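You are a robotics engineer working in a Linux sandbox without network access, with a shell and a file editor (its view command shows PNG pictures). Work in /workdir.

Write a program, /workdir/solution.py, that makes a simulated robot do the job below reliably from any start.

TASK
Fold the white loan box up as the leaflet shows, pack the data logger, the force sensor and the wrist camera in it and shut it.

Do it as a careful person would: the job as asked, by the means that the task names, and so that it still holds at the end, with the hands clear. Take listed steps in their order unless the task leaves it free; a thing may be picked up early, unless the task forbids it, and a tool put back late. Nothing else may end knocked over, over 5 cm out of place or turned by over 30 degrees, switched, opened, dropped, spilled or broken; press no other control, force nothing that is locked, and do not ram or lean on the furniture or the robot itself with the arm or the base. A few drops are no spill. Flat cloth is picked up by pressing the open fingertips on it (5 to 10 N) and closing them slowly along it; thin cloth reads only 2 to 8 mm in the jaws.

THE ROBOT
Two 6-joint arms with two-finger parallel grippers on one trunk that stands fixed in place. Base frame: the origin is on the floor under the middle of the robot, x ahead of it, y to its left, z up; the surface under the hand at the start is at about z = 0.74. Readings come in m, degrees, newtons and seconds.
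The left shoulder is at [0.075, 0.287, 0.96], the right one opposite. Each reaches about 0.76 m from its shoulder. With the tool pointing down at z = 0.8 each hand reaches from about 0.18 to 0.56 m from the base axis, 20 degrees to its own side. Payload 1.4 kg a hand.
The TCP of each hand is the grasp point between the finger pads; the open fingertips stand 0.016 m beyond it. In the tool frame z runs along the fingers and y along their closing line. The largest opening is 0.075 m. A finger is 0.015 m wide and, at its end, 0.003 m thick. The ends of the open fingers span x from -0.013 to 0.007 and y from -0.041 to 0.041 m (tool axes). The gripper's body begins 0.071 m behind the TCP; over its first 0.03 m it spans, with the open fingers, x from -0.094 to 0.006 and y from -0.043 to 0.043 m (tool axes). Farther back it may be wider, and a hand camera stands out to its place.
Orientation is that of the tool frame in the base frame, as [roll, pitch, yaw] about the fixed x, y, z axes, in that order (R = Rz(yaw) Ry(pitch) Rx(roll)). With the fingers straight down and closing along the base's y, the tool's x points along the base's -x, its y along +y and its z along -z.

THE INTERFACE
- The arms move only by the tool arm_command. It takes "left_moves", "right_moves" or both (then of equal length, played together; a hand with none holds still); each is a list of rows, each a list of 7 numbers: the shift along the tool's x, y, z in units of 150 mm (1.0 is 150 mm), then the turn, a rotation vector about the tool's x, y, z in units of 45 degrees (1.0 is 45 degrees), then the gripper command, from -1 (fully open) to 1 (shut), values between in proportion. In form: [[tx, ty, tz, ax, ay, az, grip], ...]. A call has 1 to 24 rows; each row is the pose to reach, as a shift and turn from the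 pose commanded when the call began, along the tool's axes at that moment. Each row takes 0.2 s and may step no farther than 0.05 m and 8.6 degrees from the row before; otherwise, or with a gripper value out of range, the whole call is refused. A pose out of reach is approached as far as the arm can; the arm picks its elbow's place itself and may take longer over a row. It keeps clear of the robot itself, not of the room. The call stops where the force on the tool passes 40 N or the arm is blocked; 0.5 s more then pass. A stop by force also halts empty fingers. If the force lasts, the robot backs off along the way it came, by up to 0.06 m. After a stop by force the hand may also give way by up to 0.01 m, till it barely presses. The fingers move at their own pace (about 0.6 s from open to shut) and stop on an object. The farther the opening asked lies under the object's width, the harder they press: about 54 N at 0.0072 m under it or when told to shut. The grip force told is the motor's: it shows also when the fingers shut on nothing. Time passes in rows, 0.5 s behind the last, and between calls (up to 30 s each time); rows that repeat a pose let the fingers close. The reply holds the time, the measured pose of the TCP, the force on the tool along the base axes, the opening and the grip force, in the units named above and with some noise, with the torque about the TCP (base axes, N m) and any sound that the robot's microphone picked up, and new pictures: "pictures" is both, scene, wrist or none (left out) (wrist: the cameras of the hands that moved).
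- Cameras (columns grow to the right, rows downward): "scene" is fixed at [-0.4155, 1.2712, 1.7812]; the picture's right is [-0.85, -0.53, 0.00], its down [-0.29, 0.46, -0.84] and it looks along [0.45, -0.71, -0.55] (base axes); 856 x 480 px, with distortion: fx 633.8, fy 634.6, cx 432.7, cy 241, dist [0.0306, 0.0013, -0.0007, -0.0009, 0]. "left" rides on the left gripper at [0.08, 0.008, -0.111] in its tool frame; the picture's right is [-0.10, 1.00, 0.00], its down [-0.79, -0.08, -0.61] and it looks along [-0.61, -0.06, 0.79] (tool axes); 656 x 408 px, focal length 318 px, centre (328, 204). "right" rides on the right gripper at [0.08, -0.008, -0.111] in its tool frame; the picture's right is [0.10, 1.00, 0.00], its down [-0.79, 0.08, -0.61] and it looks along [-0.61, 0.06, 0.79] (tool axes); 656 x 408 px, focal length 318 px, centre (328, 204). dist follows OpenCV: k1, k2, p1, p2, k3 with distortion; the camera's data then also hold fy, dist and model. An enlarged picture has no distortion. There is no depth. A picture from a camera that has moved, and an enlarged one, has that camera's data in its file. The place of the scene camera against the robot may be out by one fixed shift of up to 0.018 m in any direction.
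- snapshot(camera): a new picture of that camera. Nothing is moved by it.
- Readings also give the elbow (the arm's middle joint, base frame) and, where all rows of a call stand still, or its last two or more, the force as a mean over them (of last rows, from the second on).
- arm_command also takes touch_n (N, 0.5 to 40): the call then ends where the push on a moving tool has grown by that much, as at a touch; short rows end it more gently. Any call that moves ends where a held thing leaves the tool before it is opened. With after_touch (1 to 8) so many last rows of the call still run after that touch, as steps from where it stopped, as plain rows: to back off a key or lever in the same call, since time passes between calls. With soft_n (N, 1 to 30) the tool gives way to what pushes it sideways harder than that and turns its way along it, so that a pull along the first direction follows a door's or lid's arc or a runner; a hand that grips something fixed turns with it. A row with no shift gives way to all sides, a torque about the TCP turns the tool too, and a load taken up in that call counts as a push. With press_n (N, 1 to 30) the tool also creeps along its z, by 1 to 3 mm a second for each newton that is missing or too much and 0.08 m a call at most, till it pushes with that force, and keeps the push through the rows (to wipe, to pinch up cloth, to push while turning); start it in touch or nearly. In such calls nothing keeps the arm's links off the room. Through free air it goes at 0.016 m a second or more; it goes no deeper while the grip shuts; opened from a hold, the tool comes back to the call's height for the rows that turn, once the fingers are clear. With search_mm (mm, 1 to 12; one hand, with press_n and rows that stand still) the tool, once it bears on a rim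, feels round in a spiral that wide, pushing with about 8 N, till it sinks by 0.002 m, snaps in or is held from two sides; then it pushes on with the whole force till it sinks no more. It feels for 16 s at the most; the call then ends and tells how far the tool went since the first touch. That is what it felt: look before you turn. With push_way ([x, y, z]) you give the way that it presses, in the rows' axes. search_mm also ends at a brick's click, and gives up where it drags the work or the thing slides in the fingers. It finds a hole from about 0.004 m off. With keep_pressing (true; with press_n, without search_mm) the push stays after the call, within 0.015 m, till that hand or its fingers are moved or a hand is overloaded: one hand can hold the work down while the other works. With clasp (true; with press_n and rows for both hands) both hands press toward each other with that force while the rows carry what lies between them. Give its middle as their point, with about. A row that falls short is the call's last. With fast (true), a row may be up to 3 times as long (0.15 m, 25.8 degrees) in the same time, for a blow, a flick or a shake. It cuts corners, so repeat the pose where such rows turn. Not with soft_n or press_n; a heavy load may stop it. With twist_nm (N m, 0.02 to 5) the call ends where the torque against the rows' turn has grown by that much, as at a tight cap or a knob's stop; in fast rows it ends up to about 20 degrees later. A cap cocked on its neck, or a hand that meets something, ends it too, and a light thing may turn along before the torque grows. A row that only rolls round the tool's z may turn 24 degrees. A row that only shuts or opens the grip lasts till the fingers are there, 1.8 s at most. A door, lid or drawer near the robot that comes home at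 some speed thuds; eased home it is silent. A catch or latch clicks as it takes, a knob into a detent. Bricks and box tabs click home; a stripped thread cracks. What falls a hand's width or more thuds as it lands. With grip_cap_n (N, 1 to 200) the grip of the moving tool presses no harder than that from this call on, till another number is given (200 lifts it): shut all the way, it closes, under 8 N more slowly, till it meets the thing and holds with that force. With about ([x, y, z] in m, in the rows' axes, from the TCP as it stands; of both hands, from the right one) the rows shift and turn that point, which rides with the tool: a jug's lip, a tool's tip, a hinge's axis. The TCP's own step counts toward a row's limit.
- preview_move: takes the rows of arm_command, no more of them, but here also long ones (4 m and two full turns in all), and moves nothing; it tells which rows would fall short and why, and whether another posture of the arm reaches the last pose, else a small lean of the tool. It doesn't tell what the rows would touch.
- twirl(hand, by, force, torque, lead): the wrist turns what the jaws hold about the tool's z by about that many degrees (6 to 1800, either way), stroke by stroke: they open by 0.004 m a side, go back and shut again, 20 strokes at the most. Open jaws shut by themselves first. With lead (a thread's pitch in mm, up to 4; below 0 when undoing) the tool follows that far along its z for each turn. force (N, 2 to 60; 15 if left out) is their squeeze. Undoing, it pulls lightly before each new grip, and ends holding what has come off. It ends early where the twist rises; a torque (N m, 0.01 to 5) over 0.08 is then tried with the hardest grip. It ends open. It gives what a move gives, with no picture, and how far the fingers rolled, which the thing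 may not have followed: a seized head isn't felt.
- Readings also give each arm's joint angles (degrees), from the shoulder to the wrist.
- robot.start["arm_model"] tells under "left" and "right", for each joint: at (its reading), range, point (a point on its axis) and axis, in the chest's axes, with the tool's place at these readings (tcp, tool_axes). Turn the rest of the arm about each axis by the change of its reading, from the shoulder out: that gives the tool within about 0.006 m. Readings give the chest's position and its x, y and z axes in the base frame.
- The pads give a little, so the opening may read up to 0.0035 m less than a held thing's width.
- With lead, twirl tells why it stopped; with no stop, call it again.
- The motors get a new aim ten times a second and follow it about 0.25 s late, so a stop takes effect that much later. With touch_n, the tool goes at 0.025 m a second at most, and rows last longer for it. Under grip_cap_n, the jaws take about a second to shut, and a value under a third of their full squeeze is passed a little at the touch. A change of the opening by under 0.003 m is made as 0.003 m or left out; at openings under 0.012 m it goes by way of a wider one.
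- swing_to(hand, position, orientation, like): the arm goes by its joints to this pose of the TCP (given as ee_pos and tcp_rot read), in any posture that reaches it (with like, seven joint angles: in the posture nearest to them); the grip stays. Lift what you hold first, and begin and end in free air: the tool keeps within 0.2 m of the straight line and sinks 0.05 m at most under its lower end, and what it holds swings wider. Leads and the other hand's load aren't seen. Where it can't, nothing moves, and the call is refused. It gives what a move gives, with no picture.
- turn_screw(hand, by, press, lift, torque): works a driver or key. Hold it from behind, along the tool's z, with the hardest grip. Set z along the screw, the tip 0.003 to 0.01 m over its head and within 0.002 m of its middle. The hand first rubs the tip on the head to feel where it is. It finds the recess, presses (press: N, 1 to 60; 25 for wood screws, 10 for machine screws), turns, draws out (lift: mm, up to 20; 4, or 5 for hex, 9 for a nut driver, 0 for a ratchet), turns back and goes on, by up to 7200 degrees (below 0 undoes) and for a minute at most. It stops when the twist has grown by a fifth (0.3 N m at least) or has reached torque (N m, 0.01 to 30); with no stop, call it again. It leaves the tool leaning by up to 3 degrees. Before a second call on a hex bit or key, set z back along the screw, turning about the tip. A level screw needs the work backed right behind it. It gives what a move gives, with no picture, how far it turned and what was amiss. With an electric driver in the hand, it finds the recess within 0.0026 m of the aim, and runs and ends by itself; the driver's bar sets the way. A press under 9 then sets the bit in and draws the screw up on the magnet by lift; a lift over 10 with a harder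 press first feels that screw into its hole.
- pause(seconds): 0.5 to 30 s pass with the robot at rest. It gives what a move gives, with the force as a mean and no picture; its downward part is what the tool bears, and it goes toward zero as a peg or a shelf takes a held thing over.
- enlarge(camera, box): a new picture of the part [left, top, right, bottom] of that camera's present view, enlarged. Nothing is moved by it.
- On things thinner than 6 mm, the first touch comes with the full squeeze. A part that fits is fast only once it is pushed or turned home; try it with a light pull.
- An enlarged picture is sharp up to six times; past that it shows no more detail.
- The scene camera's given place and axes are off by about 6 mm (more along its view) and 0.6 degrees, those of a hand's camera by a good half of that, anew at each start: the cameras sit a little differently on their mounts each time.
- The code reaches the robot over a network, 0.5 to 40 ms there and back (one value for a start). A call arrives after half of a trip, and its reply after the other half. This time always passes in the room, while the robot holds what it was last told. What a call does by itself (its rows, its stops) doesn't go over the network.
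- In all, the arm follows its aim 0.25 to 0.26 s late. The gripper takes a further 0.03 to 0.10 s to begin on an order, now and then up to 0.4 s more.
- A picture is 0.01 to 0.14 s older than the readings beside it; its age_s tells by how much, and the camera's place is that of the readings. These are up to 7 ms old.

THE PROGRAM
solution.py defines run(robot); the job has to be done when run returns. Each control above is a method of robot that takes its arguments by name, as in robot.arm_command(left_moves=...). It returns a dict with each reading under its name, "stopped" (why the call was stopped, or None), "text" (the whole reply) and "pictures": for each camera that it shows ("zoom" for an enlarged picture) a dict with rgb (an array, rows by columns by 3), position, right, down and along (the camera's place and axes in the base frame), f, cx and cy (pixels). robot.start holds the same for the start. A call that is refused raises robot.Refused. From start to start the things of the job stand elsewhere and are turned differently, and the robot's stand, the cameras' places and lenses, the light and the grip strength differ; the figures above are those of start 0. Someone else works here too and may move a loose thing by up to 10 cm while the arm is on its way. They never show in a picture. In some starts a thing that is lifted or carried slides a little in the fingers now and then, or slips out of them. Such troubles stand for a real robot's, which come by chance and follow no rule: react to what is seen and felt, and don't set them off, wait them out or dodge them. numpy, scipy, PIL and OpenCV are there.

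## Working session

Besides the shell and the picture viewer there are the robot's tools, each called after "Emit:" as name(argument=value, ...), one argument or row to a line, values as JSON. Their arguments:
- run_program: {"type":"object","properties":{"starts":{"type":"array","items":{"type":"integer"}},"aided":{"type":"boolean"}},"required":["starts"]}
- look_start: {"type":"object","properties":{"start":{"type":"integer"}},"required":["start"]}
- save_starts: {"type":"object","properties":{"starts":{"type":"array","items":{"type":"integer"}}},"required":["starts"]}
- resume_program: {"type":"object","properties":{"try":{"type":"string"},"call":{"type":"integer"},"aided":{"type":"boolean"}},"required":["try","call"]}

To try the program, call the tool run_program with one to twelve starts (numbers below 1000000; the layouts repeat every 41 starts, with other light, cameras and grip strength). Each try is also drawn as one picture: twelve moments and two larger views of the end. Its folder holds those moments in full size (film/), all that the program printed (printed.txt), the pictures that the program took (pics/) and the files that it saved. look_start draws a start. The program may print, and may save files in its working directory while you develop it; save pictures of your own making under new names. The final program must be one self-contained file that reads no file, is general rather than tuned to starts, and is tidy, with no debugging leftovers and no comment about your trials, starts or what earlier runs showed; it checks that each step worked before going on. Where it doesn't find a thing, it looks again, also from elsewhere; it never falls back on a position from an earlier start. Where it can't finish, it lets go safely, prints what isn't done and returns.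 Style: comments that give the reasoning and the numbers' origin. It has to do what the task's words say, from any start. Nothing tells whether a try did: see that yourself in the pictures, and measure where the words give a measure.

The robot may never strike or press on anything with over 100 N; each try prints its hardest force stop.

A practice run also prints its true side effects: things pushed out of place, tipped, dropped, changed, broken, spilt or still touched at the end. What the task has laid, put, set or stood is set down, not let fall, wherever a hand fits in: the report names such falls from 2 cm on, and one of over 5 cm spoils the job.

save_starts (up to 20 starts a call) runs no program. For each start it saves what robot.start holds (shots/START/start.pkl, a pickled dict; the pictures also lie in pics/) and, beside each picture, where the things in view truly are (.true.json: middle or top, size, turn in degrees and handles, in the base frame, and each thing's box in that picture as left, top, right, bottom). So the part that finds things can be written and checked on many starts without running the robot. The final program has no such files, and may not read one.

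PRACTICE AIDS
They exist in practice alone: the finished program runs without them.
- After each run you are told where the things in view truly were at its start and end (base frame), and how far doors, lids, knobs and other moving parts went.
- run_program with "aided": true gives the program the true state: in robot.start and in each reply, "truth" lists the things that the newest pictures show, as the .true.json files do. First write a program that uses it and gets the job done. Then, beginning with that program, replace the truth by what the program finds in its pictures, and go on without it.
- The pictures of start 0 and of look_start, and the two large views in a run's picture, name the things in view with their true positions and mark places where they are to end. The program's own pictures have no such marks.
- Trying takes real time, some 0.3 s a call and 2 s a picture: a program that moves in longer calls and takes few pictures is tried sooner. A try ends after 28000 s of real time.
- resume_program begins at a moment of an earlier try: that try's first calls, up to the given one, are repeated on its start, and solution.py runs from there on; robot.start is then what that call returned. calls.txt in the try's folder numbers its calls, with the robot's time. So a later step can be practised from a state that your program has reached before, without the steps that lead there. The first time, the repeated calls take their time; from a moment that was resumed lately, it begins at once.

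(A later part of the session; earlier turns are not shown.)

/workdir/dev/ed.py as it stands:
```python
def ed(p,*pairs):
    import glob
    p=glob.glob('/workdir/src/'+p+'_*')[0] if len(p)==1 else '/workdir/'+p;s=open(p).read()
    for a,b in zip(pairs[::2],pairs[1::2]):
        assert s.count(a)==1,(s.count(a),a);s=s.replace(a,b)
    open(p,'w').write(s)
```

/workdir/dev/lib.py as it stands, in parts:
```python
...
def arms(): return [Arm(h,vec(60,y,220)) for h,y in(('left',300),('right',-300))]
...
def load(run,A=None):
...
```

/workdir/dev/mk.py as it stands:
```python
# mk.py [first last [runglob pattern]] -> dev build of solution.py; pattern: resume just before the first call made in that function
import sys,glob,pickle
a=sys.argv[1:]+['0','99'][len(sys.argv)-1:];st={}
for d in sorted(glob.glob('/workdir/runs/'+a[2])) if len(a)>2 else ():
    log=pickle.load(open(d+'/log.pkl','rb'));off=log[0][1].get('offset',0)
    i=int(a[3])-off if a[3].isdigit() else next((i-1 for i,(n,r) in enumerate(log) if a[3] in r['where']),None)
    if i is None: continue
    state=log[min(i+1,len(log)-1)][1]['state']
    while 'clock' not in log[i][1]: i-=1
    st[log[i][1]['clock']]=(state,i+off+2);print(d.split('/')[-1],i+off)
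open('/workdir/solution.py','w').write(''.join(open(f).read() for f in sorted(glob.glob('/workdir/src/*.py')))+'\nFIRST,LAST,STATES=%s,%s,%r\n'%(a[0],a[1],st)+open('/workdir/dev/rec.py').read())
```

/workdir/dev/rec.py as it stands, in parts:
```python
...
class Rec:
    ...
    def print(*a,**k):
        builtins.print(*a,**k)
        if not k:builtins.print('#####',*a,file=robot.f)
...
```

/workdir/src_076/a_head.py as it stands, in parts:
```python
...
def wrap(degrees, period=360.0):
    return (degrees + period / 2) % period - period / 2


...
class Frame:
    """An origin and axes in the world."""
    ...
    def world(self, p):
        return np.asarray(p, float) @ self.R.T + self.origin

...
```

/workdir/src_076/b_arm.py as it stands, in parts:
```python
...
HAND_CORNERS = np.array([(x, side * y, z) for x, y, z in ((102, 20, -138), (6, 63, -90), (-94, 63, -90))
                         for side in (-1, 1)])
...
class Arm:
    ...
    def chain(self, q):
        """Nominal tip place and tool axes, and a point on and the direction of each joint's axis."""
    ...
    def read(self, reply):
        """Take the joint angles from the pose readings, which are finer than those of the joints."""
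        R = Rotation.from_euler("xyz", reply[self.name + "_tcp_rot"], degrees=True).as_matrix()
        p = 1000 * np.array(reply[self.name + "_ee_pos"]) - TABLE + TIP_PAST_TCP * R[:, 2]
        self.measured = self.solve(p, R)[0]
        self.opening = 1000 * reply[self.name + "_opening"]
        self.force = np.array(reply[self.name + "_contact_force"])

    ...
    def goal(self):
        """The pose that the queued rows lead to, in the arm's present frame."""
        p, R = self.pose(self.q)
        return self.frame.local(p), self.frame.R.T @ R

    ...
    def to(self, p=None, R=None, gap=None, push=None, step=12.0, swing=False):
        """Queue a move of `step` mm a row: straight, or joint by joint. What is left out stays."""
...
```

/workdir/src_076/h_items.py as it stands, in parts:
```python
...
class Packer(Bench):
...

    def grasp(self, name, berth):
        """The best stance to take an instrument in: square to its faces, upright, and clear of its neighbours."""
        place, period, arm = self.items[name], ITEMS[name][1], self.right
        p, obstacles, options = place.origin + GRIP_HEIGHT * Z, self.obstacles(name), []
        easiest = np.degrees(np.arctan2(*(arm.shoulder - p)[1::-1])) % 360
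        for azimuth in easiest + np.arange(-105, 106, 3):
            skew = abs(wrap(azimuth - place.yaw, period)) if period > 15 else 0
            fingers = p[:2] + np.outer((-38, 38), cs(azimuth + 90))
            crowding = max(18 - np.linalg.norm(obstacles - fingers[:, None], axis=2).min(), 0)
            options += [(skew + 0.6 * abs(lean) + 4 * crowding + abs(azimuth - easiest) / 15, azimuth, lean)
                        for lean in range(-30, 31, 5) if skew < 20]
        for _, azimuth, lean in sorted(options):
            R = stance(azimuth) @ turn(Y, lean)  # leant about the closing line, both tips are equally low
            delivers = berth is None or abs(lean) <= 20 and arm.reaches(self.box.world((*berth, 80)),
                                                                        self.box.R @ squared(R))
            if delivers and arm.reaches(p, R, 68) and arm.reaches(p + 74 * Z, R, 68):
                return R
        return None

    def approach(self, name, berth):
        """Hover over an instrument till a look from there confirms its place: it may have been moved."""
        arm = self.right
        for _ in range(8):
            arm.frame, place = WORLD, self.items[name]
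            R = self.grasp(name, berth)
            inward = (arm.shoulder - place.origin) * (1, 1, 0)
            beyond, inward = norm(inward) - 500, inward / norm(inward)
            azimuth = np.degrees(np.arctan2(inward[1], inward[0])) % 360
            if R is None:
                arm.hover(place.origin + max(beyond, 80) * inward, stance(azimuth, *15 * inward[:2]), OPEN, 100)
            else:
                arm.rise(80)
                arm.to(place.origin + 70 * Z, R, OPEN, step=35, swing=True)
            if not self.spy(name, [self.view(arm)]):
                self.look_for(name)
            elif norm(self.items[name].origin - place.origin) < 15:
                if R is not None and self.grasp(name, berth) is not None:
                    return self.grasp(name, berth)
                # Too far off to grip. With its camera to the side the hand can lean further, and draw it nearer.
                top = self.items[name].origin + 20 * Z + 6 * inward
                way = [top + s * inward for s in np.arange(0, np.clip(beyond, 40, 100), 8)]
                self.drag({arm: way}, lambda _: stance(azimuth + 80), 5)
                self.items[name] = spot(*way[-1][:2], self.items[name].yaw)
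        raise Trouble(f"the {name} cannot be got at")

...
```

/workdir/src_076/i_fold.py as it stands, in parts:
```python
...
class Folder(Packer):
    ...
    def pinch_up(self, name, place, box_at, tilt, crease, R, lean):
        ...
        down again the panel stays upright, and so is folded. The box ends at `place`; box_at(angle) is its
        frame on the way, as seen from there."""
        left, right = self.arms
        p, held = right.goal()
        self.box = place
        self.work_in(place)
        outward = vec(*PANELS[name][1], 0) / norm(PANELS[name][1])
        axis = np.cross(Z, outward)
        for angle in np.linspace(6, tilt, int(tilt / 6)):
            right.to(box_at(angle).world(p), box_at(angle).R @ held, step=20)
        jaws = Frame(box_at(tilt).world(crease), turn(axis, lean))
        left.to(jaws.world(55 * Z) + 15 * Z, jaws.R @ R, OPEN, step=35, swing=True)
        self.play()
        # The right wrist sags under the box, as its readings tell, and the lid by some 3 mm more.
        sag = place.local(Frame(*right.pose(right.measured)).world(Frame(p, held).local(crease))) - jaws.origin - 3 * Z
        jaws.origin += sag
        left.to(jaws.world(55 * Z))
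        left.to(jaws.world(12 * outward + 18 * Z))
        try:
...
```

```bash
cd /workdir; python3 - <<'E'
exec(open('/workdir/dev/lib.py').read())
log=pickle.load(open('runs/076_start167/log.pkl','rb'))
for i,(n,r) in enumerate(log):
    if 'pinch_up' in r['where'] and 'clock' in r and 404<i<460: print(i,n,r['where'][-1],round(r['clock'],1),r['right_joint angles'],r['right_ee_pos'],r['right_contact_force'])
print(log[408][1]['state']['plain']['near_edge'],log[408][1]['state']['box'],log[408][1]['state']['arms'][1])
print(log[408][1]['text'][:600])
E
sed -n 408,410p runs/076_start167/calls.txt | cut -c1-200
```

```text
408 arm_command pinch_up 789.5 [46.8, 13.6, 0.0, 130.7, 1.6, 116.1, 38.5] [0.3538, -0.0584, 0.8385] [-1.9, 0.5, 2.8]
409 arm_command grip 791.9 [46.8, 13.6, 0.0, 130.7, -1.0, 118.9, 39.3] [0.3647, -0.0571, 0.8455] [0.9, 1.4, -0.9]
410 arm_command grip 792.8 [46.8, 13.6, 0.0, 130.7, -1.9, 119.5, 39.0] [0.3677, -0.0564, 0.8475] [1.1, 1.2, -1.5]
411 pause grip 793.8 [46.8, 13.6, 0.0, 130.7, -1.9, 119.5, 39.0] [0.3677, -0.0564, 0.8475] [0.9, 0.9, -1.1]
412 arm_command release 795.0 [46.8, 13.6, 0.0, 130.7, -1.9, 119.5, 39.2] [0.368, -0.0565, 0.8476] [1.5, 1.2, -1.2]
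413 arm_command pinch_up 797.4 [31.6, 51.3, 0.0, 79.7, 51.1, 83.9, 34.7] [0.383, -0.0512, 0.7742] [-1.4, -0.7, 1.8]
428 arm_command pinch_up 821.6 [47.2, 14.0, 0.0, 130.7, 0.9, 116.6, 38.4] [0.3543, -0.056, 0.8377] [-1.1, 0.3, 1.5]
429 arm_command grip 824.0 [47.1, 14.0, 0.0, 130.8, -1.4, 119.1, 39.4] [0.3641, -0.0553, 0.8435] [1.2, 1.3, -0.8]
430 arm_command grip 825.2 [47.1, 14.0, 0.0, 130.8, -2.4, 119.6, 39.0] [0.3671, -0.0545, 0.846] [1.5, 0.4, 0.5]
431 pause grip 826.2 [47.1, 14.0, 0.0, 130.8, -2.4, 119.6, 39.0] [0.3671, -0.0545, 0.846] [0.1, 1.0, -0.4]
432 arm_command release 827.5 [47.1, 13.9, 0.0, 130.8, -2.4, 119.6, 39.3] [0.3674, -0.0545, 0.8461] [0.6, 0.1, -0.4]
433 arm_command pinch_up 829.8 [31.6, 51.0, 0.0, 80.3, 50.3, 84.2, 34.4] [0.3839, -0.0523, 0.7733] [-0.9, -1.8, 1.7]
448 arm_command pinch_up 853.8 [47.2, 14.7, 0.0, 130.6, 1.3, 116.4, 38.4] [0.3522, -0.0573, 0.833] [-2.3, 0.0, 4.3]
449 arm_command grip 856.1 [47.3, 14.7, 0.0, 130.7, 1.0, 116.5, 38.2] [0.3523, -0.0571, 0.8331] [-2.9, -0.3, 3.2]
450 arm_command grip 857.1 [47.4, 14.7, 0.0, 130.9, 0.5, 117.2, 37.8] [0.3536, -0.0583, 0.8335] [-3.0, -1.0, 3.2]
451 pause grip 858.1 [47.4, 14.6, 0.0, 130.9, 0.4, 117.2, 37.8] [0.3536, -0.0583, 0.8335] [-2.9, 0.0, 2.4]
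452 arm_command release 861.0 [32.2, 51.8, 0.0, 80.3, 51.5, 82.9, 33.5] [0.3732, -0.0503, 0.7704] [-4.2, -2.4, 1.1]
453 arm_command release 862.0 [32.0, 52.3, 0.0, 80.0, 52.6, 82.9, 33.5] [0.3702, -0.0532, 0.7687] [-3.4, -1.8, -0.5]
454 arm_command pinch_up 863.3 [31.8, 46.7, 0.0, 75.3, 61.9, 82.9, 33.4] [0.3756, -0.0522, 0.829] [0.3, 0.0, -1.2]
300 [370.0, 10.0, 0.0] ([-0.0029037392620497988, -0.006501638885550243, 0.019541932967292362, 0.0436761194232615, 0.03344190066777591, -0.05023661456094246, 3.861551780881708, 3.098741016304315, -3.01634270858846, -0.004815148653332534, -0.014868528509786094, -0.0010452732578371188, -4.297842584534807, 1.6747233466636788, 1.4832979245174358, -0.0008359761019684457, 0.004283076918346334, -0.0019511104171316073], [0.5732951044445683, 0.9155671472008603, 0.708897238816266, 0.622583333660443, 0.9414665812696014, 1.0459268322377282])
clock: 789.5
left_ee_pos: [0.4452, 0.2532, 0.9701]
left_tcp_rot: [-177.3, 33.2, 93.5]
left_contact_force: [-2.9, -0.4, -1.1]
left_ft_torque: [0.05, -0.04, 0.05]
left_opening: 0.0751
left_grip_force: 0.1
left_joint angles: [-1.1, 27.1, 0.0, 74.0, 80.7, 56.7, -89.0]
left_elbow: [0.2, 0.3032, 1.1951]
right_ee_pos: [0.3538, -0.0584, 0.8385]
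right_tcp_rot: [175.1, 41.7, 178.2]
right_contact_force: [-1.9, 0.5, 2.8]
right_ft_torque: [0.03, 0.51, 0.27]
right_opening: 0.0087
right_grip_force: 57.1
right_joint angles: [46.8, 13.6, 0.0, 130.7, 1.6, 116.1, 38.5]
right_elbow: [0.1159, -0.24, 1.2171]
left j
408 789.5 s arm_command
409 791.9 s arm_command
410 792.8 s arm_command
```

```bash
cd /workdir; python3 - <<'E'
exec(open('/workdir/dev/ed.py').read())
ed('i','''        for angle in np.linspace(6, tilt, int(tilt / 6)):
            right.to(box_at(angle).world(p), box_at(angle).R @ held, step=20)
''','''        for angle in np.linspace(6, tilt, int(tilt / 6)):  # high enough for the drooping lid to pass the table's edge
            right.to(box_at(angle).world(p) + 20 * Z, box_at(angle).R @ held, step=20)
        right.to(box_at(tilt).world(p), step=8)
''')
exec(open('/workdir/dev/lib.py').read())
log=pickle.load(open('runs/076_start199/log.pkl','rb'));A=arms()
for i,(n,r) in enumerate(log):
    if 'clock' in r and 52<i<82:
        a=A[1];a.read(r);p,R=a.chain(a.measured)[:2];c=Frame(p,R).world(HAND_CORNERS)
        print(i,n,r['where'][-1],r['right_joint angles'],p.round(),'az %.0f'%np.degrees(np.arctan2(R[1,0],R[0,0])),R[:,2].round(2),c[np.argmin(np.maximum(c[:,0],c[:,2]))].round(), [np.round(v) for v in r['state']['items'].values()][-1])
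E
sed -n 20,42p runs/076_start199/trace.txt | cut -c1-140 | tail -5
```

```text
53 arm_command view [7.2, 2.1, 0.0, 136.9, 43.7, 92.2, 56.7] [ 254. -246.   82.] az 130 [-0. -0. -1.] [ 206. -278.  176.] [ 366. -272.    9.]
54 arm_command view [3.0, 0.5, 0.0, 142.7, 39.5, 92.2, 72.8] [ 250. -255.   67.] az 110 [-0.1 -0.  -1. ] [ 193. -267.  160.] [ 366. -272.    9.]
55 pause view [3.0, 0.5, 0.0, 142.8, 39.0, 92.2, 73.9] [ 252. -255.   67.] az 109 [-0. -0. -1.] [ 194. -266.  159.] [ 366. -272.    9.]
57 arm_command take [14.3, 1.1, 0.0, 142.9, 38.7, 92.0, 5.4] [ 217. -262.   67.] az -171 [-0. -0. -1.] [ 205. -197.  155.] [ 366. -272.    9.]
58 swing_to regain [14.3, 1.1, 0.0, 142.9, 38.7, 92.0, 5.1] [ 217. -262.   67.] az -171 [-0. -0. -1.] [ 205. -197.  155.] [ 366. -272.    9.]
59 swing_to regain [14.2, 0.4, 0.0, 142.8, 39.9, 92.1, 5.2] [ 215. -263.   70.] az -171 [-0.  -0.1 -1. ] [ 203. -198.  158.] [ 366. -272.    9.]
60 arm_command release [14.2, 0.4, 0.0, 142.8, 40.0, 92.1, 5.2] [ 215. -263.   70.] az -171 [-0.  -0.1 -1. ] [ 203. -198.  158.] [ 366. -272.    9.]
61 arm_command let_go [14.2, 0.3, 0.0, 142.7, 40.1, 92.1, 5.2] [ 215. -263.   71.] az -171 [-0.  -0.1 -1. ] [ 203. -198.  158.] [ 366. -272.    9.]
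62 arm_command release [14.2, 0.3, 0.0, 142.7, 40.1, 92.1, 5.2] [ 215. -263.   71.] az -171 [-0.  -0.1 -1. ] [ 203. -198.  158.] [ 366. -272.    9.]
63 arm_command let_go [13.7, -7.4, 0.0, 117.9, 53.9, 74.5, -28.3] [ 314. -209.  196.] az -137 [ 0.2  0.3 -0.9] [ 248. -197.  284.] [ 366. -272.    9.]
64 arm_command view [25.3, 0.9, 0.0, 142.1, 40.1, 91.2, -63.8] [ 247. -260.   71.] az -91 [-0. -0. -1.] [ 187. -261.  163.] [ 366. -272.    9.]
65 pause view [25.3, 0.9, 0.0, 142.2, 39.1, 91.6, -64.7] [ 252. -259.   70.] az -90 [-0. -0. -1.] [ 191. -162.  157.] [ 366. -272.    9.]
67 arm_command take [13.8, 1.0, 0.0, 142.7, 38.7, 92.0, -2.3] [ 221. -269.   68.] az -164 [-0. -0. -1.] [ 200. -206.  156.] [ 366. -272.    9.]
68 swing_to regain [13.7, 1.0, 0.0, 142.7, 38.7, 92.0, -1.8] [ 220. -269.   68.] az -165 [-0. -0. -1.] [ 201. -206.  156.] [ 366. -272.    9.]
69 swing_to regain [13.7, 0.3, 0.0, 142.6, 39.9, 91.9, -1.8] [ 218. -269.   71.] az -164 [-0. -0. -1.] [ 199. -206.  159.] [ 366. -272.    9.]
70 arm_command release [13.8, 0.3, 0.0, 142.5, 40.0, 91.9, -1.8] [ 218. -269.   71.] az -164 [-0. -0. -1.] [ 199. -206.  159.] [ 366. -272.    9.]
71 arm_command let_go [13.7, 0.3, 0.0, 142.5, 40.1, 91.9, -1.8] [ 218. -269.   72.] az -164 [-0. -0. -1.] [ 199. -206.  160.] [ 366. -272.    9.]
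72 arm_command release [13.7, 0.3, 0.0, 142.5, 40.1, 91.9, -1.8] [ 218. -269.   72.] az -164 [-0. -0. -1.] [ 199. -206.  160.] [ 366. -272.    9.]
73 arm_command let_go [13.0, -7.2, 0.0, 117.7, 53.7, 74.2, -28.6] [ 316. -211.  196.] az -137 [ 0.2  0.3 -0.9] [ 250. -199.  284.] [ 366. -272.    9.]
74 arm_command view [-0.2, 0.5, 0.0, 142.8, 39.2, 92.0, 70.1] [ 251. -266.   67.] az 110 [-0. -0. -1.] [ 194. -278.  160.] [ 366. -272.    9.]
75 pause view [-0.2, 0.5, 0.0, 142.8, 39.1, 92.2, 70.8] [ 252. -266.   66.] az 109 [-0. -0. -1.] [ 194. -278.  160.] [ 366. -272.    9.]
77 arm_command take [25.2, 1.9, 0.0, 142.2, 38.1, 91.5, -60.7] [ 250. -258.   67.] az -94 [-0. -0. -1.] [ 189. -256.  158.] [ 366. -272.    9.]
78 arm_command take [25.3, 9.3, 0.0, 146.3, 26.7, 91.4, -61.9] [ 248. -259.   28.] az -93 [-0. -0. -1.] [ 187. -258.  120.] [ 366. -272.    9.]
79 arm_command take [25.3, 14.9, 0.0, 147.3, 20.1, 91.4, -61.5] [ 249. -258.    6.] az -93 [-0. -0. -1.] [ 188. -257.   98.] [ 366. -272.    9.]
80 arm_command grip [25.5, 14.9, 0.0, 147.4, 19.5, 91.4, -61.3] [ 250. -257.    5.] az -93 [-0. -0. -1.] [ 189. -256.   97.] [ 366. -272.    9.]
81 pause grip [25.5, 14.9, 0.0, 147.4, 19.5, 91.4, -61.3] [ 250. -257.    5.] az -93 [-0. -0. -1.] [ 189. -256.   97.] [ 366. -272.    9.]
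72 t100 let_go/release r[217 -262 71] e[-3 0 -4] F[1 1 -2] o74.9 |[2 -6 1] -1/0
73 t102 work/let_go r[313 -201 200] e[3 -1 0] F[0 0 -1] o74.9 |[2 -6 1] -1/0
74 t107 approach/view |[2 -6 1] -1/0
77 t113 clear_room/take r[247 -251 65] e F[-1 -2 0] o74.9 |[2 -6 1] -1/0
78 t115 clear_room/take r[245 -252 27] e[-2 0 -1] F[1 0 1] o74.9 |[2 -6 1] -1/0
```

```bash
cd /workdir && grep -n "20 \* Z, box_at" src/i_fold.py; python3 - <<'E'
exec(open('/workdir/dev/ed.py').read())
ed('h','''    def grasp(self, name, berth):
        """The best stance to take an instrument in: square to its faces, upright, and clear of its neighbours."""
''','''    def grasp(self, name, berth, hovering=False):
        """The best stance to take an instrument in: square to its faces, upright, and clear of its neighbours.
        Once it hovers there, the hand should not turn far: its camera would sweep past the trunk."""
''','''            options += [(skew + 0.6 * abs(lean) + 4 * crowding + abs(azimuth - easiest) / 15, azimuth, lean)
                        for lean in range(-30, 31, 5) if skew < 20]
''','''            twist = abs(wrap(azimuth - Frame(*arm.goal()).yaw)) / 4 if hovering else abs(azimuth - easiest) / 15
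            options += [(skew + 0.6 * abs(lean) + 4 * crowding + twist, azimuth, lean)
                        for lean in range(-30, 31, 5) if skew < 20]
''','''                if R is not None and self.grasp(name, berth) is not None:
                    return self.grasp(name, berth)
''','''                if R is not None and self.grasp(name, berth) is not None:
                    return self.grasp(name, berth, hovering=True)
''')
E
python3 dev/dry2.py 150,560,0,0,0 220,600,0,0,0 330,720,0,0,0 2>&1 | tail -20; python3 dev/mk.py
```

```text
334:            right.to(box_at(angle).world(p) + 20 * Z, box_at(angle).R @ held, step=20)
150,560,0,0,0
  CLOSE hands 11 fold_front:292 lock_front:271 release:92
  CLOSE hands 11 fold_front:293 leave_far_side:179 release:90
220,600,0,0,0
  CLOSE hands 11 fold_front:292 lock_front:271 release:92
  CLOSE hands 11 fold_front:293 leave_far_side:179 release:90
330,720,0,0,0
  CLOSE hands 11 fold_front:292 lock_front:271 release:92
  CLOSE hands 11 fold_front:293 leave_far_side:179 release:90
time 650.0000000000007
```

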